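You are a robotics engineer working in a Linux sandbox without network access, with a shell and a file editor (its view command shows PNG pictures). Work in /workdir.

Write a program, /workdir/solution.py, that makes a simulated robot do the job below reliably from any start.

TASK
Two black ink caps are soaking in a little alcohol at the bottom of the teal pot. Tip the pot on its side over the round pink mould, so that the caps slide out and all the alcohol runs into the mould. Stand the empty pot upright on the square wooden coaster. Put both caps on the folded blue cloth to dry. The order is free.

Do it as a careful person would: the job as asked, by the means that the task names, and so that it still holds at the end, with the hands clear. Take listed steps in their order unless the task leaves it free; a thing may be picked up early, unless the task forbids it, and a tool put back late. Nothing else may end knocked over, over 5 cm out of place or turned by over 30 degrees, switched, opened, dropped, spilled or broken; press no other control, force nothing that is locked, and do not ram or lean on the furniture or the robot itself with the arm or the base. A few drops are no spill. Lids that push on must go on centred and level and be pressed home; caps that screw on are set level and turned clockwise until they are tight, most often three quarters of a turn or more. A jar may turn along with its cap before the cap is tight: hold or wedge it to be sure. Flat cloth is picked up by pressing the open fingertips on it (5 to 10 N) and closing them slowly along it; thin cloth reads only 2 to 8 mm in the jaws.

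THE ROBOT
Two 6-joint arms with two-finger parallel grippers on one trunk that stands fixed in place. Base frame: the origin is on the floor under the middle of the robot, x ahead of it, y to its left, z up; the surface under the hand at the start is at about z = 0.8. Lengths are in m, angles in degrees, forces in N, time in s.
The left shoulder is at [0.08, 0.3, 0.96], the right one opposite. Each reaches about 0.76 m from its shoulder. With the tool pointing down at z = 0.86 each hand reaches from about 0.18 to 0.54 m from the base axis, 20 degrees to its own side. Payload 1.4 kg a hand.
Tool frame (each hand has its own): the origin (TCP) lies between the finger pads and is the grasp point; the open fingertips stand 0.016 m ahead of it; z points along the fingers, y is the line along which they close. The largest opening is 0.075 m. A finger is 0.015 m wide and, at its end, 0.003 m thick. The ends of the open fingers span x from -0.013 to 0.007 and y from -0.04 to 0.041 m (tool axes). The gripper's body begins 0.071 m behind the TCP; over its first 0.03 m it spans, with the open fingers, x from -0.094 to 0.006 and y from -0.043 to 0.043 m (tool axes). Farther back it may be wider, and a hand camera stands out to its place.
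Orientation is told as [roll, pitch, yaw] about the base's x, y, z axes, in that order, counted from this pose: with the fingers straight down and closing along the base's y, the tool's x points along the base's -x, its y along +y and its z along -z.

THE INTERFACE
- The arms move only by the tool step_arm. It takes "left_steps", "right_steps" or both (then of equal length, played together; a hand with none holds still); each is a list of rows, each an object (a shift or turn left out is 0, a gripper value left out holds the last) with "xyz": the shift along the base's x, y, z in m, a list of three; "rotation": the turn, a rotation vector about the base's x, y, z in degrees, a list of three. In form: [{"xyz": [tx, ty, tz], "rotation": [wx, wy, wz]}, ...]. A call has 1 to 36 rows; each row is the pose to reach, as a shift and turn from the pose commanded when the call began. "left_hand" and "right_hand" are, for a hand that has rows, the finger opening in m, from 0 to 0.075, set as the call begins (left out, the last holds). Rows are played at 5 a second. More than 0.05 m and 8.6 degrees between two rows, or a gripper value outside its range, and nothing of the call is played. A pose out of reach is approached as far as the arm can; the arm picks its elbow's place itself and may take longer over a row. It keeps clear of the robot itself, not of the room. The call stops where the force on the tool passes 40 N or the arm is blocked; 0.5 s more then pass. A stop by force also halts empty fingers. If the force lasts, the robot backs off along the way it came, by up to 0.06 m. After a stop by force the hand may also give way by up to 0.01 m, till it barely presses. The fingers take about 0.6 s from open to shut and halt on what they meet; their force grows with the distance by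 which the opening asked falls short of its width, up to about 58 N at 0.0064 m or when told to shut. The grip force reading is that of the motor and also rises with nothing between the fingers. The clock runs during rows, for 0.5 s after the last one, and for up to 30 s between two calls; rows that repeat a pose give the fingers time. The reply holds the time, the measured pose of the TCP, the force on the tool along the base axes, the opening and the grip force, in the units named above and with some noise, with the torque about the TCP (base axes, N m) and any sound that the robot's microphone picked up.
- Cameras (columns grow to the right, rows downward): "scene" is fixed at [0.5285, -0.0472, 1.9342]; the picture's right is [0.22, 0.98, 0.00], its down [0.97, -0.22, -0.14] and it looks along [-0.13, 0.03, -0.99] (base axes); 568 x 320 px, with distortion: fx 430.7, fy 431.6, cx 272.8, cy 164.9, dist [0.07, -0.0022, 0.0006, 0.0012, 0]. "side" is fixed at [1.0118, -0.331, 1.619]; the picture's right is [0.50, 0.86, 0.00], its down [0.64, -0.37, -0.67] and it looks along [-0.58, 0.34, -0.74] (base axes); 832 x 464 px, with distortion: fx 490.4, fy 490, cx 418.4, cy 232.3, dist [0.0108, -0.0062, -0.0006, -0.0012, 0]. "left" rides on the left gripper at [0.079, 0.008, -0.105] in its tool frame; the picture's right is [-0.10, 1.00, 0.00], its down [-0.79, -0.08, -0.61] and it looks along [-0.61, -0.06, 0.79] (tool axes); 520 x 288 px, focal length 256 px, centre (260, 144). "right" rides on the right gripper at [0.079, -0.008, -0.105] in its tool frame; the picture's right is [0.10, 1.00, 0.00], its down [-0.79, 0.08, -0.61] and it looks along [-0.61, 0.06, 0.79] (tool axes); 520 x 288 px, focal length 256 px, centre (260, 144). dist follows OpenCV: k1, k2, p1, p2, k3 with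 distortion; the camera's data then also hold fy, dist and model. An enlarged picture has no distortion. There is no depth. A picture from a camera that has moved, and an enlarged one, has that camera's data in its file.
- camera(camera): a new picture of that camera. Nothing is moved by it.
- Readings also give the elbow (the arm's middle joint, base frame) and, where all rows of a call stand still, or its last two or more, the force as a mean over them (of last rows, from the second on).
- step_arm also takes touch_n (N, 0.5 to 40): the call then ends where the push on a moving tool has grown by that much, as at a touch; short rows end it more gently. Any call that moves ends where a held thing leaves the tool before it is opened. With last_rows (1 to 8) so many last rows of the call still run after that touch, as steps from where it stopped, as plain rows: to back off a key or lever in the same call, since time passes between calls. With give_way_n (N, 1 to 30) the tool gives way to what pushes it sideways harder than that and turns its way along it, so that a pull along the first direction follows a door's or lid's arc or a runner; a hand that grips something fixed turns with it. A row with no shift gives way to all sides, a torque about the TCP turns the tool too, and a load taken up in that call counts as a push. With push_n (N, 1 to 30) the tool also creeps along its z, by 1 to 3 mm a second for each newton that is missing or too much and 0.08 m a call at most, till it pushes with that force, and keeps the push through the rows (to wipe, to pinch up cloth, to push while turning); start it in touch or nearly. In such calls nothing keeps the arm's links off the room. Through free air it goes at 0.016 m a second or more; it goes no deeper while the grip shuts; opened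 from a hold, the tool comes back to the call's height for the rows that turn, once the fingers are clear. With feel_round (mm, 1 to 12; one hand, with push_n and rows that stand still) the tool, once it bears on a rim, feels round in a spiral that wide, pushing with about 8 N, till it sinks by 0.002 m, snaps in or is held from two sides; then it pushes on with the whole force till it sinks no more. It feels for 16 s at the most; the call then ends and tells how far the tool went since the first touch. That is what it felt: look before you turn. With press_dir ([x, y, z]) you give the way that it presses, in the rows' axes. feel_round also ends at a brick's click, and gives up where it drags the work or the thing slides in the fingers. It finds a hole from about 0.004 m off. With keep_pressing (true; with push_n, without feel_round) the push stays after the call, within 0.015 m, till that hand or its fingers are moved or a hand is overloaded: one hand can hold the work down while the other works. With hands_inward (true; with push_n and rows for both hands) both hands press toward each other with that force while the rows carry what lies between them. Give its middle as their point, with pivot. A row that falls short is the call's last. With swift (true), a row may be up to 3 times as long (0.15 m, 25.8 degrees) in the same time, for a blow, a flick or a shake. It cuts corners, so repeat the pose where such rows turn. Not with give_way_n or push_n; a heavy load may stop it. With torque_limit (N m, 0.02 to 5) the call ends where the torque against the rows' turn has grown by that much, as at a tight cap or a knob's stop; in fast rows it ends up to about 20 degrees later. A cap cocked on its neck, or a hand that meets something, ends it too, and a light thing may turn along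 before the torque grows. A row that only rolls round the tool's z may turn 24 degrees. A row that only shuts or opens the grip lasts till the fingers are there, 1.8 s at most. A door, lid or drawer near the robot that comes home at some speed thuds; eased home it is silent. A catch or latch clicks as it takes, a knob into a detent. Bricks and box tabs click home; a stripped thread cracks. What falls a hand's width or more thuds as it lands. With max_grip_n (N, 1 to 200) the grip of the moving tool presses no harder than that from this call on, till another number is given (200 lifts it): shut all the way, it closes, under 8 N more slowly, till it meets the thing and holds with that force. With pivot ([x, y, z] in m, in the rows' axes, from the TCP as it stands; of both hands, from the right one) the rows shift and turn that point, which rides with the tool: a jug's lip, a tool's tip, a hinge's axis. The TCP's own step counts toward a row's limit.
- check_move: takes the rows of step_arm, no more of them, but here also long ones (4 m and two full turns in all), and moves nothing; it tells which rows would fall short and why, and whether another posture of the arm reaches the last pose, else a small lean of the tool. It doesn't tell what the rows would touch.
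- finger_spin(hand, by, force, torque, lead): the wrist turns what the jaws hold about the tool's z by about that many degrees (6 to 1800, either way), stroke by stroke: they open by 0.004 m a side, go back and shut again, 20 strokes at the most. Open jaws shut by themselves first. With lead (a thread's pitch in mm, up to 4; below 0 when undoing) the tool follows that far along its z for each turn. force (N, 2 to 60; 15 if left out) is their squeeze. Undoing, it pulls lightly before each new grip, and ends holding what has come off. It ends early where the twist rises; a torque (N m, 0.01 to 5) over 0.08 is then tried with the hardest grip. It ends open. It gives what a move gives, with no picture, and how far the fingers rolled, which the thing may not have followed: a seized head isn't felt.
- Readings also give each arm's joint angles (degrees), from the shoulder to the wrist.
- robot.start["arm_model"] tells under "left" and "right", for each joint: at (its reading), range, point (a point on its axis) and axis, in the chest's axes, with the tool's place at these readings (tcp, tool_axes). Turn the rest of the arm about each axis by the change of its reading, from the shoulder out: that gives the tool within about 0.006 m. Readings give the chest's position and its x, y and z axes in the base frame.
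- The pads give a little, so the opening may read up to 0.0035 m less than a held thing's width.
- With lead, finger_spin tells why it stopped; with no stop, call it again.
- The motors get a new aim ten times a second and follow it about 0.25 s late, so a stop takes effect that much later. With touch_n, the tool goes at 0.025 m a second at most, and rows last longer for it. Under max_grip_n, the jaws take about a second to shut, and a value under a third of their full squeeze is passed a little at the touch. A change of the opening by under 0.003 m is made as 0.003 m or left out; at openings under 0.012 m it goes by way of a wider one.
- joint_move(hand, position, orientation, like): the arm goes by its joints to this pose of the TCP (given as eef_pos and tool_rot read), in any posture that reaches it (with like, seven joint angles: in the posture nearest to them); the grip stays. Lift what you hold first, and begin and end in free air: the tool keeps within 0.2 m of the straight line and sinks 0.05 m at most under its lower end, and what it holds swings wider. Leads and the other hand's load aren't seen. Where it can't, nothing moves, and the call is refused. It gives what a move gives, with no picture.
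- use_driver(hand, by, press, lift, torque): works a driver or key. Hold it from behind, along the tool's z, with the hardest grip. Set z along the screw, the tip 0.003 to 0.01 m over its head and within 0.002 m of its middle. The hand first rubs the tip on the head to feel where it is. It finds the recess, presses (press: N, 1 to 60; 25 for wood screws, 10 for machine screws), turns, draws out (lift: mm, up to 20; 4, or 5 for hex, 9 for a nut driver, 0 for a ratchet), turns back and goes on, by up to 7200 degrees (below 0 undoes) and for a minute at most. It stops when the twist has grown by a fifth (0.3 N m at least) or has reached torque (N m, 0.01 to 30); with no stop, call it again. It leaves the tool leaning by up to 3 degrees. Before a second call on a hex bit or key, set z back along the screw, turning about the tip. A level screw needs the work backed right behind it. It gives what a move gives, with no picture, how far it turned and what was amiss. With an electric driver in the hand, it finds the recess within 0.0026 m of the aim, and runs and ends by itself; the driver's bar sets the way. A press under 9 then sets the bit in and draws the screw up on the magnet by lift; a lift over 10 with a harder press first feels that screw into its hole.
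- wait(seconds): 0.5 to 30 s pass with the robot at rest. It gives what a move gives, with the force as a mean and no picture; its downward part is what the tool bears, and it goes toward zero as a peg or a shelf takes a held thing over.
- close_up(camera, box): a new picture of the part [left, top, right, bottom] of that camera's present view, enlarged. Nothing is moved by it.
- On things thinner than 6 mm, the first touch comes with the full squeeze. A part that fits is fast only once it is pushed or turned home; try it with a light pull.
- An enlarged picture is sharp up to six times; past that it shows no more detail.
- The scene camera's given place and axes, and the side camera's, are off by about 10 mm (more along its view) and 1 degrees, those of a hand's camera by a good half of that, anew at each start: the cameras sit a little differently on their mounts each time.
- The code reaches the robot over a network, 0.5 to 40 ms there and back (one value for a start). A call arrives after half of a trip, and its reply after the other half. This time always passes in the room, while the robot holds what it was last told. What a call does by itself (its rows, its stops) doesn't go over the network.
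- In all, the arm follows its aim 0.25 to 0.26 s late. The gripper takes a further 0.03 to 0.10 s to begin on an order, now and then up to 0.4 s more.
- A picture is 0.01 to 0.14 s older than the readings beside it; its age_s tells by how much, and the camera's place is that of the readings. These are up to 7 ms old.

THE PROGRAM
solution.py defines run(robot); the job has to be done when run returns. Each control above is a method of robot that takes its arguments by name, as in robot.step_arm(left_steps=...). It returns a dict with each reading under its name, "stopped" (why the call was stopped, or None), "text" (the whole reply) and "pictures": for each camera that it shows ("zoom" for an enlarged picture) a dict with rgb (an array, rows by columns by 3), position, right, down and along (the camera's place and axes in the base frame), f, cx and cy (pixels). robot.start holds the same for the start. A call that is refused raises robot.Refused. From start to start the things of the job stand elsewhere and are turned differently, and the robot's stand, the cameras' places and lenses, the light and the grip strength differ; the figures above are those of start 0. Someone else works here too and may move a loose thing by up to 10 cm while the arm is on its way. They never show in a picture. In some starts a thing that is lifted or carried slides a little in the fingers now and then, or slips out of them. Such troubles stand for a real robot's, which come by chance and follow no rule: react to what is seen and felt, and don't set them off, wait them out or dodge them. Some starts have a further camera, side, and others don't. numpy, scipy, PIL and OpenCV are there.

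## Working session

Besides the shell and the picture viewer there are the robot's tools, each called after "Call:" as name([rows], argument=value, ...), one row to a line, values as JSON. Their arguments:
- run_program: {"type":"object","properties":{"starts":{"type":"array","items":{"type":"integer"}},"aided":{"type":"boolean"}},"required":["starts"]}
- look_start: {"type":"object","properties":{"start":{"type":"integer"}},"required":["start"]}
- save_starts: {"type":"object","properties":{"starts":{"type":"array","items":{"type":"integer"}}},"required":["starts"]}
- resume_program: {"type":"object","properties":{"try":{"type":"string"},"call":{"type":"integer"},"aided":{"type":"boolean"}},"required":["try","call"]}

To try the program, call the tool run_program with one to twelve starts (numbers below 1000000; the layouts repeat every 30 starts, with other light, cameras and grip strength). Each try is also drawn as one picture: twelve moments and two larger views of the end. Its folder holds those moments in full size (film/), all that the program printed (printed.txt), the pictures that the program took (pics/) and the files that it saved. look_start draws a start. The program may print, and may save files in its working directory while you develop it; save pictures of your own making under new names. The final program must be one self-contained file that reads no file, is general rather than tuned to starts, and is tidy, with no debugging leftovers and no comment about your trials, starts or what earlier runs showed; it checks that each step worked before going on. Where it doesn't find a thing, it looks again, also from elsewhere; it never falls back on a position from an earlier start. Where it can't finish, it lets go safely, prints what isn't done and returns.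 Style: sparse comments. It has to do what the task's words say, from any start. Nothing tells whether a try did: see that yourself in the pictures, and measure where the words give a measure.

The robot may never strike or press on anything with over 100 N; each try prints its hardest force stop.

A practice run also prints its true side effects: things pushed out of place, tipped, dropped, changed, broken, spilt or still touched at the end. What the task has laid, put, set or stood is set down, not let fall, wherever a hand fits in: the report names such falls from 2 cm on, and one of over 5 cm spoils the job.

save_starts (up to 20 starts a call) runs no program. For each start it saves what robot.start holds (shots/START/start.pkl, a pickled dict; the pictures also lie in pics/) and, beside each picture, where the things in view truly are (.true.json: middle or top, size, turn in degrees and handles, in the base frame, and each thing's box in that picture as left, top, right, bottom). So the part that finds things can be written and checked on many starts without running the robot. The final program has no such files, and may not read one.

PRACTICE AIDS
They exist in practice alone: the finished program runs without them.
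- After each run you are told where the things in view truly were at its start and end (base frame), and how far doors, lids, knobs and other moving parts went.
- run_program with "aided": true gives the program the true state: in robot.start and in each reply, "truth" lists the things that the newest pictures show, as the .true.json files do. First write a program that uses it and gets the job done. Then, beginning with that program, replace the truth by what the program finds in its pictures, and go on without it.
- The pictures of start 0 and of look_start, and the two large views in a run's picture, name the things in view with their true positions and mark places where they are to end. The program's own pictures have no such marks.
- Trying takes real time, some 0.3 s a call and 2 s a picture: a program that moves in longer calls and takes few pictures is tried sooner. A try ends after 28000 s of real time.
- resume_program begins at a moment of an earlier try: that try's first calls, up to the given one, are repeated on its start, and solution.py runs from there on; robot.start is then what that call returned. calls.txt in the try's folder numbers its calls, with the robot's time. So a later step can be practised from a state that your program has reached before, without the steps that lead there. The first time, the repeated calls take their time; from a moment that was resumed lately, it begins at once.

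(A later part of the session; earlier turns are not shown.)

```bash
cd /workdir && cat src/f_caps.py src/g_job.py
```

```text
# ---------------------------------------------------------------- the caps

CAP_FORCE, HOVER = 12, 0.05
PAD = np.array([-0.002, 0.0, TIP_AHEAD - 0.008])
# Place along the cap from its middle, width there, whether the jaws close along the axis, handicap.
CAP_HOLDS = [(-0.009, 2 * CAP_R, False, 0.0), (0.0095, 0.011, False, 1.0), (0.0, CAP_H, True, 4.0)]
CAP_WIDTHS = [(width - 0.0035, width + 0.003) for _, width, _, _ in CAP_HOLDS]
PICKS = attitudes(np.arange(-180, 180, 7.5), np.arange(-10, 46, 9.0), np.arange(-21, 22, 7.0))
Pick = namedtuple("Pick", "cost room pose opening")


def finger_points(opening):
    """The lower parts of both fingers."""
    levels = ((0, -0.011, 0.003), (0.008, -0.0165, 0.0045), (0.015, -0.022, 0.006), (0.022, -0.028, 0.008))
    one = [(x, opening / 2 + out, TIP_AHEAD - up) for up, back, thick in levels
           for x in np.linspace(back, 0.007, 3) for out in (0, thick)]
    return np.vstack([one, np.multiply(one, [1, -1, 1])])


def distances_to_cap(points, cap):
    """From the points to the skirt, and to the nozzle."""
    pose = cap_pose(cap)
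    along = (points - pose.p) @ pose.r[:, 2]
    radial = np.linalg.norm(points - pose.p - along[..., None] * pose.r[:, 2], axis=-1)
    skirt = np.hypot((radial - CAP_R).clip(0), (abs(along + (CAP_H - CAP_SKIRT) / 2) - CAP_SKIRT / 2).clip(0))
    return skirt, np.hypot((radial - NOZZLE_R).clip(0), (abs(along) - CAP_H / 2).clip(0))


class CapHand:
    """Finds the caps and moves them to the cloth with one arm."""

    def __init__(self, world, arm, watch):
        self.world, self.arm, self.watch = world, arm, watch
        self.tried = []

    def find(self, middle, radius, distance=0.24, on_cloth=False):
        """The caps on or off the cloth around a place, or the thing of that name, seen from two sides."""
        def wanted(points):
            return (self.world.inset("cloth", points) > 0.012) == on_cloth

        def target():
            xy = self.world.place(middle) if isinstance(middle, str) else middle
            return on_table(xy, self.world.floor(np.asarray(xy)))

        views = []
        for _ in range(4):
            aimed = target()
            self.arm.travel(self.arm.facing(aimed, distance, (0, -45 if len(views) else 45)))
            view = self.world.look(self.arm.hand)[0]
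            views = views + [view] if gap(aimed, target()) < 0.012 else []
            if len(views) == 2:
                return CapFinder(views, target(), radius).find(self.world.floor, wanted)
        raise Setback("things keep moving")

    def room(self, points, others):
        """Clearance of finger points from the mould's rim and from other caps."""
        radial = abs(self.world.inset("mould", points) - (MOULD_R - MOULD_INNER) / 2) - (MOULD_R - MOULD_INNER) / 2
        above = points[..., 2] - TABLE - MOULD_H
        rim = np.hypot(radial.clip(0), above.clip(0)) + np.minimum(np.maximum(radial, above), 0)
        return np.min([rim] + [d + 0.002 for other in others for d in distances_to_cap(points, other)], 0).min(-1)

    def awkwardness(self, poses):
        arm, world = self.arm, self.world
        return (arm.strain(poses) + arm.strain(shifted(poses, -HOVER * poses.r[..., 2]))
                + penalty(world.headroom(poses, HAND_BODY), 0.01, 0.003) + 10 * world.venture(poses, HAND_BODY))

    def best_pick(self, cap, others, turns=PICKS):
        world, pose = self.world, cap_pose(cap)
        axis, floor = pose.r[:, 2], TABLE + world.floor(pose.p)
        picks = []
        for place, width, lengthwise, handicap in CAP_HOLDS:
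            if lengthwise and abs(axis[2]) > 0.6:
                continue
            slant = np.degrees(np.arcsin(abs(turns[..., 1] @ unit(axis * [1, 1, not lengthwise])).clip(0, 1)))
            slant = 90 - slant if lengthwise else slant
            usable = slant <= max(26, slant.min())
            r, slant = turns[usable], slant[usable]
            opening = width + 0.013
            wide, shut = finger_points(opening), finger_points(width)
            way = np.vstack([wide, shut, wide[wide[:, 2] == TIP_AHEAD] - UP * 0.008])
            for aside in np.linspace(-0.005, 0.005, 5):
                poses = Pose(pose.p + place * axis - r @ (PAD + [aside, 0, 0]), r)
                raised = np.maximum(floor + 0.003 - TABLE - lowest(poses, wide), 0)
                poses = shifted(poses, -(raised / -r[:, 2, 2])[:, None] * r[..., 2])
                room = self.room(apply(poses, way), others)
                if width < CAP_R + NOZZLE_R:
                    room = np.minimum(room, distances_to_cap(apply(poses, shut), cap)[0].min(-1) + 0.002)
                cost = (handicap + np.square(slant / 10) + np.square(aside / 0.003) + np.square(raised / 0.0025)
                        + np.square(r[:, 2, 1] / 0.2) + np.square(r[:, 2, 0] / 0.5) + penalty(room, 0.005, 0.0012)
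                        + self.awkwardness(poses))
                for earlier in self.tried:
                    if gap(earlier.p, pose.p) < 0.025:
                        cost += 12 * np.exp(4 * ((r * earlier.r).sum((1, 2)) - 3))
                i = cost.argmin()
                picks.append(Pick(cost[i], room[i], pick(poses, i), opening))
        return min(picks, key=lambda p: p.cost)

    def hover_over(self, pose, cap, others):
        """Look at the caps from just over the grasp; gives them as they are seen from there."""
        arm = self.arm
        hover = shifted(pose, -HOVER * pose.r[:, 2])
        arm.travel(hover)
        arm.settle(hover, 0.003)
        finder = CapFinder([self.world.look(arm.hand)[0]], cap[:3], 0.05)
        others = [finder.refine(other, [cap], False) for other in others]
        seen = finder.refine(cap, others, False)
        if finder.quality(seen, others) < 0.35 or gap(seen, cap) > 0.012:
            raise Setback("the cap is not where it was")
        return seen, others

    def take(self, caps):
        """Pick up the cap that is easier to get at; gives it as it lay, or None if it had to be freed first."""
        arm = self.arm
        choices = [(cap, [other for other in caps if other is not cap]) for cap in caps]
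        chosen, (cap, others) = min(((self.best_pick(*c), c) for c in choices), key=lambda p: p[0].cost)
        if chosen.room < 0.001 and self.world.inset("mould", cap[:3]) > 0:
            return self.rake(cap, others)
        cap, others = self.hover_over(chosen.pose, cap, others)
        chosen = self.best_pick(cap, others, about("z", np.arange(-6, 7, 3.0)) @ chosen.pose.r)
        self.tried.append(chosen.pose)
        self.descend(chosen.pose, chosen.opening)
        if not arm.grip(CAP_FORCE, CAP_WIDTHS):
            arm.fingers(chosen.opening)
            raise Setback("the fingers did not get a good hold of the cap")
        self.tried.pop()
        return cap

    def descend(self, pose, opening):
        arm = self.arm
        arm.fingers(opening)
        for back, step, tries, give in ((0.02, 0.008, 0, 0.025), (0.0, 0.005, 2, 0.009)):
            aim = shifted(pose, -back * pose.r[:, 2])
            arm.creep(aim, step, 0.0015, tries, give)
            if not arm.near(aim, 0.009):
                raise Setback("something is in the hand's way")

    def rake(self, cap, others):
        """Draw a cap off the rim with one of the open fingers."""
        arm, opening = self.arm, 0.04

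        def stroke(lying, turns):
            pose = cap_pose(lying)
            skirt = pose.p + CAP_HOLDS[0][0] * pose.r[:, 2]
            inward = unit(np.r_[self.world.place("mould") - skirt[:2], 0])
            poses = Pose(skirt + 0.005 * inward - turns @ PAD, turns)
            lift = MOULD_H + 0.003 - lowest(poses, finger_points(opening))
            poses = shifted(poses, lift[:, None] * UP)
            cost = arm.strain(poses) + np.square(turns[:, 2, 1] / 0.12) - 20 * abs(turns[..., 1] @ inward)
            return pick(poses, cost.argmin()), inward

        pose, _ = stroke(cap, PICKS)
        pose, inward = stroke(self.hover_over(pose, cap, others)[0], pose.r[None])
        self.descend(pose, opening)
        arm.creep(shifted(pose, 0.022 * inward), step=0.005, within=0.003)
        arm.withdraw()

    def lay(self, cap, laid):
        """Carry the held cap low over to the cloth and set it down there, away from one that lies there."""
        world, arm = self.world, self.arm
        start = arm.pose
        rise = CLOTH_H - max(lowest(cap_pose(cap), np.vstack(CAP_PARTS)), world.floor(cap[:3]))

        def goal():
            middle = world.place("cloth")
            x, y, yaws = grid(*[np.linspace(-0.036, 0.036, 7)] * 2, np.arange(-180, 180, 6.0))
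            spots, r = middle + np.stack([x, y], 1), about("z", yaws)
            poses = Pose(np.column_stack([spots, 0 * x + cap[2] + rise]) + r @ (start.p - cap[:3]), r @ start.r)
            wish = middle + unit(middle - cap[:2]) * (-0.026 if laid else 0.026)
            cost = np.square((spots - wish) / 0.02).sum(1) + self.awkwardness(poses)
            cost += np.square((arm.joints(poses) - arm.joints(start)) / 60).sum(1)
            cost += penalty(self.room(apply(poses, finger_points(0.045)), laid), 0.01, 0.003)
            way = np.linspace(spots, spots - 0.12 * unit(spots - cap[:2]), 9)
            for other in laid:
                cost += penalty(np.linalg.norm(way - other[:2], axis=-1).min(0), 0.045, 0.005)
            return pick(poses, cost.argmin())

        above = UP * 0.018
        arm.creep(shifted(start, UP * rise + above), step=0.012, within=0.004)
        for _ in range(3):
            aimed, pose = world.place("cloth"), goal()
            arm.glide(shifted(pose, above))
            self.watch("cloth")
            if gap(aimed, world.place("cloth")) < 0.015:
                break
        arm.creep(pose, step=0.006, tries=2, give=0.016)
        self.let_go()

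    def let_go(self):
        arm = self.arm
        if arm.holding:
            height = lowest(arm.pose, FINGERTIPS) - self.world.floor(arm.pose.p)
            if height > 0.022:
                arm.creep(shifted(arm.pose, (0.018 - height) * UP))
            arm.fingers(min(arm.width + 0.014, OPEN))
        arm.withdraw()


# ---------------------------------------------------------------- the job

SEARCH_SPOTS = [(0.45, 0.05), (0.45, -0.25), (0.42, 0.3), (0.55, -0.1), (0.55, 0.18), (0.33, -0.1), (0.33, 0.18)]


class Job:
    def __init__(self, robot):
        self.world = World(robot)
        self.arms = {hand: Arm(self.world, hand) for hand in SIDES}
        self.pot_hands = {hand: PotHand(self.world, arm, self.watch) for hand, arm in self.arms.items()}
        self.cap_hand = CapHand(self.world, self.arms["left"], self.watch)
        self.active, self.holder = None, None
        self.pours, self.laid = 0, []
        self.emptied = self.stood = self.checked = self.unsure = False
        self.home, self.lost_at = None, None

    def use(self, hand, watching=None):
        """Give the table to one hand; the other one stands by."""
        other = "left" if hand == "right" else "right"
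        if watching is not None or self.active == other:
            self.arms[other].park(None if watching is None else on_table(self.world.place(watching)))
        self.active = hand
        return self.arms[hand]

    def overview(self, names=BODIES):
        return {name: fit for camera in self.world.fixed for name, fit in self.world.look(camera, names)[1].items()}

    def watch(self, name):
        hand = "left" if name == "cloth" or self.active == "right" else "right"
        return {**self.world.look(hand, [name])[1], **self.overview([name])}

    def locate(self, name):
        """Make sure of a thing's place, from the fixed cameras or else with the hands'."""
        world = self.world
        if name in self.overview():
            return
        spots = ([world.place(name)] if name in world.known else []) + SEARCH_SPOTS
        for spot in spots:
            arm = self.use("left" if spot[1] > 0.1 else "right")
            arm.travel(arm.facing(on_table(spot), 0.36))
            if name in world.look(arm.hand)[1]:
                return
            world.known.discard(name)
        raise Setback(f"the {name} is not to be seen")

    def prepare(self):
        """Find everything, and learn each arm's errors from views of the mould."""
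        world = self.world
        for arm in self.arms.values():
            arm.park()
        self.overview()
        for name in BODIES:
            if name not in world.known:
                self.locate(name)
        for hand in SIDES:
            arm = self.use(hand)
            for wrist in ((0, 0), (30, 60), (-30, -60)):
                arm.travel(arm.facing(on_table(world.place("mould")), wrist=wrist))
                self.overview()
                world.look(hand)
            world.sight_fingertips(hand)
        self.home = world.place("pot")

    def hold_pot(self, hand, watching):
        if self.holder not in (None, hand):
            self.put_pot_aside()
        self.use(hand, watching)
        if self.holder is None:
            self.locate("pot")
            self.use(hand)
            self.pot_hands[hand].take()
            self.holder, self.stood = hand, False
        return self.pot_hands[hand]

    def put_pot_aside(self):
        world, hand = self.world, self.pot_hands[self.holder]
        spots = self.home + np.column_stack(grid(*[np.linspace(-0.1, 0.1, 11)] * 2))
        free = -np.max([world.inset(name, spots) for name in ("mould", "coaster", "cloth")], 0)
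        spot = spots[(np.linalg.norm(spots - self.home, axis=1) / 0.05 + penalty(free, POT_R + 0.02, 0.005)).argmin()]
        hand.carry(hand.upright(spot, 0.0), self.pours > 0)
        hand.stand(spot, 0.0)
        self.holder = None

    def empty_pot(self):
        lifted, self.world.lifted = self.world.lifted, {"pot"}
        costs = {hand: self.pot_hands[hand].plan()[1] + (hand == "left") * 45 for hand in SIDES}
        self.world.lifted = lifted
        if self.hold_pot(min(costs, key=costs.get), "mould").pour(self.pours > 0 and not self.laid):
            self.pours, self.emptied = self.pours + 1, True

    def stand_pot(self):
        world = self.world
        if self.holder is None:
            self.locate("coaster")
        hand = self.hold_pot("right" if world.place("coaster")[1] < 0.05 else "left", "coaster")
        aimed = world.place("coaster")
        hand.carry(hand.upright(aimed, COASTER_H), True)
        self.watch("coaster")
        if gap(aimed, world.place("coaster")) < 0.012:
            hand.stand(world.place("coaster"), COASTER_H)
            self.holder = None
            hand.arm.travel(hand.arm.facing(on_table(aimed, 0.03), 0.33))
            self.stood = "pot" in world.look(hand.arm.hand)[1] or "pot" in self.overview()
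            self.stood = self.stood and self.pot_centred()

    def pot_centred(self):
        return gap(self.world.place("pot"), self.world.place("coaster")) < 0.014

    def stray_caps(self):
        """Look over the table for a cap that fell or rolled away."""
        world = self.world
        mould, cloth = world.place("mould"), world.place("cloth")
        spots = [(mould + cloth) / 2, mould, cloth] + [mould + 0.13 * np.array(d) for d in ((0, -1), (-1, 0), (1, 0))]
        for spot in ([] if self.lost_at is None else [self.lost_at]) + spots:
            for cap in self.cap_hand.find(spot, 0.13, 0.33):
                caps = self.cap_hand.find(cap[:2], 0.03)
                if caps:
                    return caps
        return []

    def count_laid(self):
        self.laid = self.cap_hand.find("cloth", CLOTH_SIDE / 2 + 0.02, 0.28, on_cloth=True)
        self.unsure = False

    def move_cap(self):
        self.use("left")
        if self.unsure:
            return self.count_laid()
        hand = self.cap_hand
        caps = hand.find("mould", MOULD_R)
        if not caps:
            self.count_laid()
            if len(self.laid) == 2:
                return
            caps = self.stray_caps()
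        if caps:
            cap = hand.take(caps)
            if cap is not None:
                hand.lay(cap, self.laid)
                self.count_laid()
        elif self.pours < 3:
            self.emptied = False
        else:
            raise Setback("a cap is not to be found")

    def check_all(self):
        """With the hands clear, see that pot and cloth are still as they were left."""
        cloth = self.world.place("cloth")
        self.clear_hands()
        self.overview()
        self.stood = self.pot_centred()
        if gap(cloth, self.world.place("cloth")) > 0.02:
            self.use("left")
            self.count_laid()
        else:
            self.checked = self.stood

    def recover(self):
        """After a setback: keep hold of the pot, and get any other hand out of the way."""
        if self.active is None:
            return
        arm, hand = self.arms[self.active], self.pot_hands[self.active]
        self.world.call("wait", seconds=1)
        if self.holder and arm.holding:
            return hand.right(self.world.place("mould"))
        self.holder, self.lost_at = None, arm.pose.p[:2]
        self.unsure = self.unsure or self.world.inset("cloth", arm.pose.p) > -0.08
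        low = lowest(arm.pose) < CRUISE / 2
        if not arm.holding:
            arm.held_width = None
        if "pot" in self.world.lifted or (low and arm.pose.r[2, 2] > -0.55):
            hand.let_go()
        elif low:
            self.cap_hand.let_go()
        arm.fingers(OPEN)
        arm.park()
        self.overview()

    def next_step(self):
        if self.home is None:
            return self.prepare
        if not self.emptied:
            return self.empty_pot
        if not self.stood:
            return self.stand_pot
        if len(self.laid) < 2:
            return self.move_cap
        return None if self.checked else self.check_all

    def clear_hands(self):
        if self.holder:
            self.put_pot_aside()
        for arm in self.arms.values():
            arm.park()
        self.active = None

    def undone(self):
        tasks = [("the pot is not emptied", self.pours > 0), ("the pot is not on the coaster", self.stood),
                 ("not both caps are on the cloth", len(self.laid) == 2)]
        return [text for text, done in tasks if not done]


def run(robot):
    job, setbacks, troubled = Job(robot), 0, False
    for _ in range(40):
        step = job.recover if troubled else job.next_step()
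        if step is None or (setbacks > 9 and not troubled):
            break
        try:
            step()
            troubled = False
        except (Setback, robot.Refused) as trouble:
            print(f"Setback: {trouble}.")
            setbacks, troubled = setbacks + 1, True
    if not job.checked:
        with suppress(Setback, robot.Refused):
            job.clear_hands()
    print("Not done: " + "; ".join(job.undone()) + "." if job.undone() else "Done.")
```

```bash
cd /workdir && cat src/a_head.py src/e_pot.py
```

```text
"""Tip the teal pot out over the pink mould, stand it on the coaster, lay the caps on the cloth.

Lengths are in m and angles in degrees unless a comment says otherwise.
"""
from collections import namedtuple
from contextlib import suppress

import cv2
import numpy as np
from scipy.ndimage import map_coordinates
from scipy.spatial.transform import Rotation

TABLE = 0.8
UP = np.array([0.0, 0.0, 1.0])
WORK_AREA = np.array([[0.2, -0.5], [0.64, 0.52]])

POT_R, POT_H = 0.034, 0.075
MOULD_R, MOULD_INNER, MOULD_H, MOULD_FLOOR = 0.0522, 0.0485, 0.014, 0.004
COASTER_SIDE, COASTER_H = 0.1, 0.012
CLOTH_SIDE, CLOTH_H = 0.163, 0.02
CAP_R, CAP_SKIRT, NOZZLE_R, CAP_TIP_R, CAP_H = 0.0107, 0.014, 0.006, 0.0045, 0.034

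Pose = namedtuple("Pose", "p r")
Body = namedtuple("Body", "colour radius height points")


class Setback(Exception):
    """A step went wrong and may be tried again."""


# ---------------------------------------------------------------- geometry

def unit(v):
    return v / np.maximum(np.linalg.norm(v, axis=-1, keepdims=True), 1e-12)


def turn(vector):
    v = np.asarray(vector, float)
    return Rotation.from_rotvec(v.reshape(-1, 3), degrees=True).as_matrix().reshape(v.shape + (3,))


def turn_vector(matrix):
    return Rotation.from_matrix(matrix).as_rotvec(degrees=True)


def about(axis, angle):
    return turn(np.asarray(angle, float)[..., None] * np.eye(3)["xyz".index(axis)])


def apply(pose, points):
    return pose.p[..., None, :] + points @ np.swapaxes(pose.r, -1, -2)


def compose(a, b):
    return Pose(a.p + (a.r @ b.p[..., None])[..., 0], a.r @ b.r)


def inverse(a):
    return Pose(-a.r.T @ a.p, a.r.T)


def shifted(pose, by):
    return Pose(pose.p + by, pose.r)


def on_table(xy, height=0.0):
    return np.array([xy[0], xy[1], TABLE + height])


def gap(a, b):
    return float(np.hypot(a[0] - b[0], a[1] - b[1]))


def between(a, b, share):
    return Pose(a.p + share * (b.p - a.p), turn(share * turn_vector(b.r @ a.r.T)) @ a.r)


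def apart(a, b):
    return float(np.linalg.norm(a.p - b.p)), float(np.linalg.norm(turn_vector(a.r @ b.r.T)))


def pick(poses, i):
    return Pose(poses.p[i], poses.r[i])


def penalty(value, wanted, softness):
    return np.exp(np.clip((wanted - value) / softness, -30, 30))


def grid(*axes):
    return [g.ravel() for g in np.meshgrid(*axes, indexing="ij")]


def prism(radius, low, high, sides=48):
    a = (np.arange(sides) + 0.5) * 2 * np.pi / sides
    return np.array([[radius * np.cos(t), radius * np.sin(t), z] for z in (low, high) for t in a])


BODIES = {
    "mould": Body("pink", MOULD_R, MOULD_H, prism(MOULD_R, 0, MOULD_H)),
    "pot": Body("teal", POT_R, POT_H, prism(POT_R, 0, POT_H)),
    "coaster": Body("wood", COASTER_SIDE / 2, COASTER_H,
                    prism(COASTER_SIDE / np.sqrt(2), 0, COASTER_H, 4)),
    "cloth": Body("blue", CLOTH_SIDE / 2, CLOTH_H, prism(CLOTH_SIDE / np.sqrt(2), 0, CLOTH_H, 4)),
}
SQUARE = ("coaster", "cloth")


# ---------------------------------------------------------------- arm model

DOWN = np.diag([-1.0, 1.0, -1.0])
UPPER_ARM, FOREARM, ELBOW_BEND, WRIST_LINK = 0.264, 0.2522, 13.8, 0.074
WRIST = np.array([-0.044, 0.0, -0.1663])
JOINT_LOW = np.array([-148, -88, 22, -88, -88, -118.0])
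JOINT_HIGH = np.array([148, 118, 175, 88, 88, 118.0])
OPEN, TIP_AHEAD = 0.075, 0.016
LENS = np.array([0.079, 0.0, -0.105])
GAZE = np.array([-0.397, 0.0, 0.918])
FINGERTIPS = np.array([[0.006, -0.0396, TIP_AHEAD], [0.006, 0.0396, TIP_AHEAD]])
SIDES = {"left": 1, "right": -1}


def shoulder(side):
    return np.array([0.06, 0.3 * side, 0.96])


def forward(joints, side):
    q = np.radians(joints)
    upper, pitch = q[..., 1], q[..., 1:4].sum(-1)
    fore = upper + q[..., 2] - np.radians(ELBOW_BEND)
    r = (about("z", joints[..., 0]) @ about("y", np.degrees(pitch))
         @ about("x", -joints[..., 4]) @ about("z", joints[..., 5]))
    out = 0.02 + UPPER_ARM * np.sin(upper) + FOREARM * np.sin(fore) + WRIST_LINK * np.sin(pitch)
    rise = UPPER_ARM * np.cos(upper) + FOREARM * np.cos(fore) + WRIST_LINK * np.cos(pitch)
    wrist = np.stack([out * np.cos(q[..., 0]), out * np.sin(q[..., 0]), rise], -1)
    return Pose(shoulder(side) + wrist - r @ WRIST, r)


def joints_for(pose, side):
    """Elbow-up solution; out of reach shows as an elbow angle under its range."""
    w = pose.p + pose.r @ WRIST - shoulder(side)
    pan = np.arctan2(w[..., 1], w[..., 0])
    radial = np.stack([np.cos(pan), np.sin(pan), 0 * pan], -1)
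    x, z = pose.r[..., 0], pose.r[..., 2]
    swing = np.arcsin(np.clip((z * np.cross(UP, radial)).sum(-1), -1, 1))
    pitch = np.arctan2((z * radial).sum(-1), z[..., 2]) % (2 * np.pi)
    out = np.hypot(w[..., 0], w[..., 1]) - 0.02 - WRIST_LINK * np.sin(pitch)
    rise = w[..., 2] - WRIST_LINK * np.cos(pitch)
    c = (out ** 2 + rise ** 2 - UPPER_ARM ** 2 - FOREARM ** 2) / (2 * UPPER_ARM * FOREARM)
    bend = np.arccos(np.clip(c, -1, 1))
    upper = np.arctan2(out, rise) - np.arctan2(FOREARM * np.sin(bend), UPPER_ARM + FOREARM * np.cos(bend))
    elbow = bend + np.radians(ELBOW_BEND) - 5 * np.maximum(c - 1, 0)
    x0 = radial * np.cos(pitch)[..., None] - UP * np.sin(pitch)[..., None]
    roll = np.arctan2((x * np.cross(z, x0)).sum(-1), (x * x0).sum(-1))
    return np.degrees(np.stack([pan, upper, elbow, pitch - upper - elbow, swing, roll], -1))


def slack(joints):
    return np.minimum(joints - JOINT_LOW, JOINT_HIGH - joints).min(-1)


def hand_outline(width=OPEN):
    """Outermost points of fingers, body, wrist and camera in the tool frame."""
    half = width / 2
    one_side = [(0.007, half + 0.003, TIP_AHEAD), (-0.009, half + 0.003, TIP_AHEAD),
                (-0.05, half + 0.015, -0.035), (0.007, half + 0.022, -0.06),
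                (-0.095, half + 0.022, -0.05), (-0.095, 0.043, -0.1), (0.006, 0.043, -0.1),
                (0.096, 0.018, -0.107), (0.079, 0.018, -0.123), (0.079, 0.018, -0.09)]
    points = np.array(one_side)
    return np.vstack([points, points * [1, -1, 1], prism(0.05, -0.21, -0.15, 8) + WRIST * [1, 0, 0]])


HAND = hand_outline()
HAND_BODY = HAND[HAND[:, 2] < -0.03]


def lowest(pose, points=HAND):
    return pose.p[..., 2] + (pose.r[..., 2, :] @ points.T).min(-1) - TABLE


# ---------------------------------------------------------------- the pot

GRIP_LEAN, GRIP_HEIGHT, POT_FORCE = 63, 0.058, 35
CARRY = 0.012
TILTS = np.array([0, 15, 30, 42, 54, 64, 72, 79, 86, 93, 102, 110, 115, 119, 123, 127.0])
DRY_TILT, LIP_BEFORE_MIDDLE = 55, 0.018
FRESH_HOLD = Pose(UP * GRIP_HEIGHT, about("y", -GRIP_LEAN) @ DOWN)
POT_POINTS = np.vstack([prism(POT_R, 0, POT_H, 12), prism(POT_R, 0.025, 0.05, 8)])


class PotHand:
    """Takes, tips and stands the pot with one arm."""

    def __init__(self, world, arm, watch):
        self.world, self.arm, self.watch = world, arm, watch
        self.hold, self.tilted = FRESH_HOLD, []

    @property
    def pot(self):
        return compose(self.arm.pose, inverse(self.hold))

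    @property
    def points(self):
        return np.vstack([POT_POINTS, apply(self.hold, hand_outline(2 * POT_R))])

    def tool(self, pot):
        return compose(pot, self.hold)

    def upright(self, xy, level):
        """The pot's pose at a place, turned to suit the arm and what lies about."""
        start = shoulder(self.arm.side)
        offsets = np.arange(-60, 61, 4.0)
        r = about("z", np.degrees(np.arctan2(xy[1] - start[1], xy[0] - start[0])) + offsets)
        pots = Pose(np.tile(on_table(xy, level), (len(r), 1)), r)
        tools = self.tool(pots)
        behind = HAND[HAND[:, 2] < -0.08]
        cost = np.square(offsets / 40)
        for back in (0, 0.04, 0.07):
            poses = shifted(tools, -back * r[..., 0])
            cost += self.arm.strain(poses) + penalty(self.world.headroom(poses, behind), 0.01, 0.003)
        return pick(pots, cost.argmin())

    def take(self):
        world, arm = self.world, self.arm
        start = self.upright(world.place("pot"), world.level("pot"))
        ahead = start.r[:, 0]

        def before(back, rise):
            pot = Pose(on_table(world.place("pot"), world.level("pot")), start.r)
            return shifted(self.tool(pot), rise * UP - back * ahead)

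        arm.travel(before(0.085, 0.04))
        for back, rise in ((0.085, 0.025), (0.065, 0.008), (0.04, 0.002)):
            arm.creep(before(back, rise), step=0.02, within=0.003)
            if "pot" not in world.look(arm.hand, ["pot"])[1] or gap(world.place("pot"), start.p) > 0.02:
                raise Setback("the pot is not where it was")
        arm.settle(before(0.04, 0.002), 0.0015)
        arm.creep(before(0, 0), step=0.014)
        if not arm.grip(POT_FORCE, [(0.06, 0.072)]):
            raise Setback("the fingers missed the pot")
        world.lifted.add("pot")
        self.hold = compose(inverse(Pose(on_table(world.place("pot"), world.level("pot")), start.r)), arm.pose)
        self.check_hold()

    def check_hold(self):
        """See how the pot sits in the fingers now."""
        view, _ = self.world.shoot(self.arm.hand)
        pot = self.pot
        fit = fit_held_pot(view, pot, self.arm.pose)
        if fit.cover > 0.25:
            self.hold = compose(inverse(fit.pose), self.arm.pose)
        return fit.cover > 0.25

    def carry(self, goal, caps_in_mould):
        """Bring the pot over a place, as low as what lies on the way allows."""
        start = self.pot
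        start = Pose(start.p, turn(np.degrees(np.cross(start.r[:, 2], UP))) @ start.r)
        way = [between(start, goal, share) for share in np.linspace(0, 1, 12)]
        height = max(pot.p[2] - self.world.headroom(pot, self.points, caps_in_mould) for pot in way) + CARRY + 0.004
        way = [self.tool(Pose(np.r_[pot.p[:2], height], pot.r)) for pot in way]
        self.arm.settle(way[0], 0.005, 5)
        for pose in way[4::4] + way[-1:]:
            self.arm.follow([pose], step=0.015, angle=4)
        self.arm.settle(way[-1], 0.004)

    def tipped(self, tilt, heading, spin, caps_in_mould=False):
        """Pot poses with the lip over the mould, as low as pot and hand allow, and the lip's heights."""
        toward = about("z", heading)
        r = toward @ about("y", tilt)
        lip = on_table(self.world.place("mould")) - LIP_BEFORE_MIDDLE * toward[..., 0]
        pot = Pose(lip - r @ [POT_R, 0, POT_H], r @ about("z", spin))
        height = CARRY - self.world.headroom(pot, self.points, caps_in_mould)
        return shifted(pot, height[..., None] * UP), height

    def plan(self):
        """Heading and spin for each tilt: the smoothest way within reach that keeps the lip low, and its cost."""
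        angles = np.arange(-180, 180, 5.0)
        heading, spin = np.meshgrid(angles, angles, indexing="ij")
        moves = list(zip(*grid(range(-2, 3), range(-2, 3))))
        total, choices, last = 0, [], None
        for tilt in TILTS:
            pot, height = self.tipped(tilt, heading, spin)
            tool = self.tool(pot)
            joints = self.arm.joints(tool)
            if last is not None:
                options = [np.roll(total, m, (0, 1)) + np.square((joints - np.roll(last, m, (0, 1))) / 20).sum(-1)
                           + 0.03 * np.dot(m, m) for m in moves]
                choices.append(np.argmin(options, 0))
                total = np.min(options, 0)
            total = total + self.arm.strain(tool) + 0.3 * self.arm.strain(shifted(tool, 0.03 * UP))
            total += (tilt > 75) * np.square(height / 0.02)
            last = joints
        i = np.array(np.unravel_index(total.argmin(), total.shape))
        way = [angles[i]]
        for choice in choices[::-1]:
            i = (i - moves[choice[tuple(i)]]) % len(angles)
            way.append(angles[i])
        way = np.unwrap(way[::-1], period=360, axis=0)
        way[1:-1] = (way[:-2] + 2 * way[1:-1] + way[2:]) / 4
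        return np.column_stack([TILTS, way]), total.min()

    def pour(self, caps_in_mould):
        """Tip the pot out and right it again; False if the mould was moved before anything could run."""
        world, arm = self.world, self.arm
        planned = world.place("mould")
        steps = self.plan()[0]
        self.carry(self.tipped(*steps[0])[0], caps_in_mould)
        for k, step in enumerate(steps):
            dry = step[0] < DRY_TILT
            arm.follow([self.tool(self.tipped(*step, caps_in_mould)[0])], step=0.008, angle=4 if dry else 1.5)
            self.tilted = steps[:k + 1]
            if dry and k % 2 == 0:
                self.watch("mould")
                if gap(world.place("mould"), planned) > 0.015:
                    self.right(planned)
                    return False
            if k % 2 == 0:
                self.check_hold()
            arm.settle(self.tool(self.tipped(*step, caps_in_mould)[0]), 0.004, 2)
        world.call("wait", seconds=2)
        arm.creep(self.tool(shifted(self.tipped(*steps[-1], True)[0], 0.01 * UP)), within=0.005)
        world.call("wait", seconds=1)
        self.right(planned)
        return True

    def right(self, around):
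        """Go back through the tilts, clear of caps that stand in the mould."""
        offset = np.r_[around - self.world.place("mould"), 0.008]
        while len(self.tilted):
            steps, self.tilted = self.tilted[:-4:-1], self.tilted[:-3]
            self.arm.follow([self.tool(shifted(self.tipped(*step, True)[0], offset)) for step in steps], 0.015, 5)

    def stand(self, xy, level):
        """Set the pot down at the place that it hangs over, and draw the hand back."""
        arm = self.arm
        self.check_hold()
        pot = self.upright(xy, level)
        arm.creep(self.tool(shifted(pot, 0.005 * UP)), step=0.008)
        for _ in range(5):
            height = self.pot.p[2]
            arm.follow([self.tool(shifted(pot, -0.004 * UP))], step=0.003)
            if self.pot.p[2] > height - 0.001 and height < pot.p[2] + 0.007:
                return self.let_go()
        raise Setback("the pot does not come to stand")

    def let_go(self):
        arm = self.arm
        if "pot" in self.world.lifted:
            self.world.put("pot", self.pot.p)
        arm.fingers(OPEN)
        self.world.lifted.discard("pot")
        self.hold, self.tilted = FRESH_HOLD, []
        back = -unit(arm.pose.r[:, 2] * [1, 1, 0])
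        arm.creep(shifted(arm.pose, 0.06 * back + 0.025 * UP), step=0.022, within=0.01)
```

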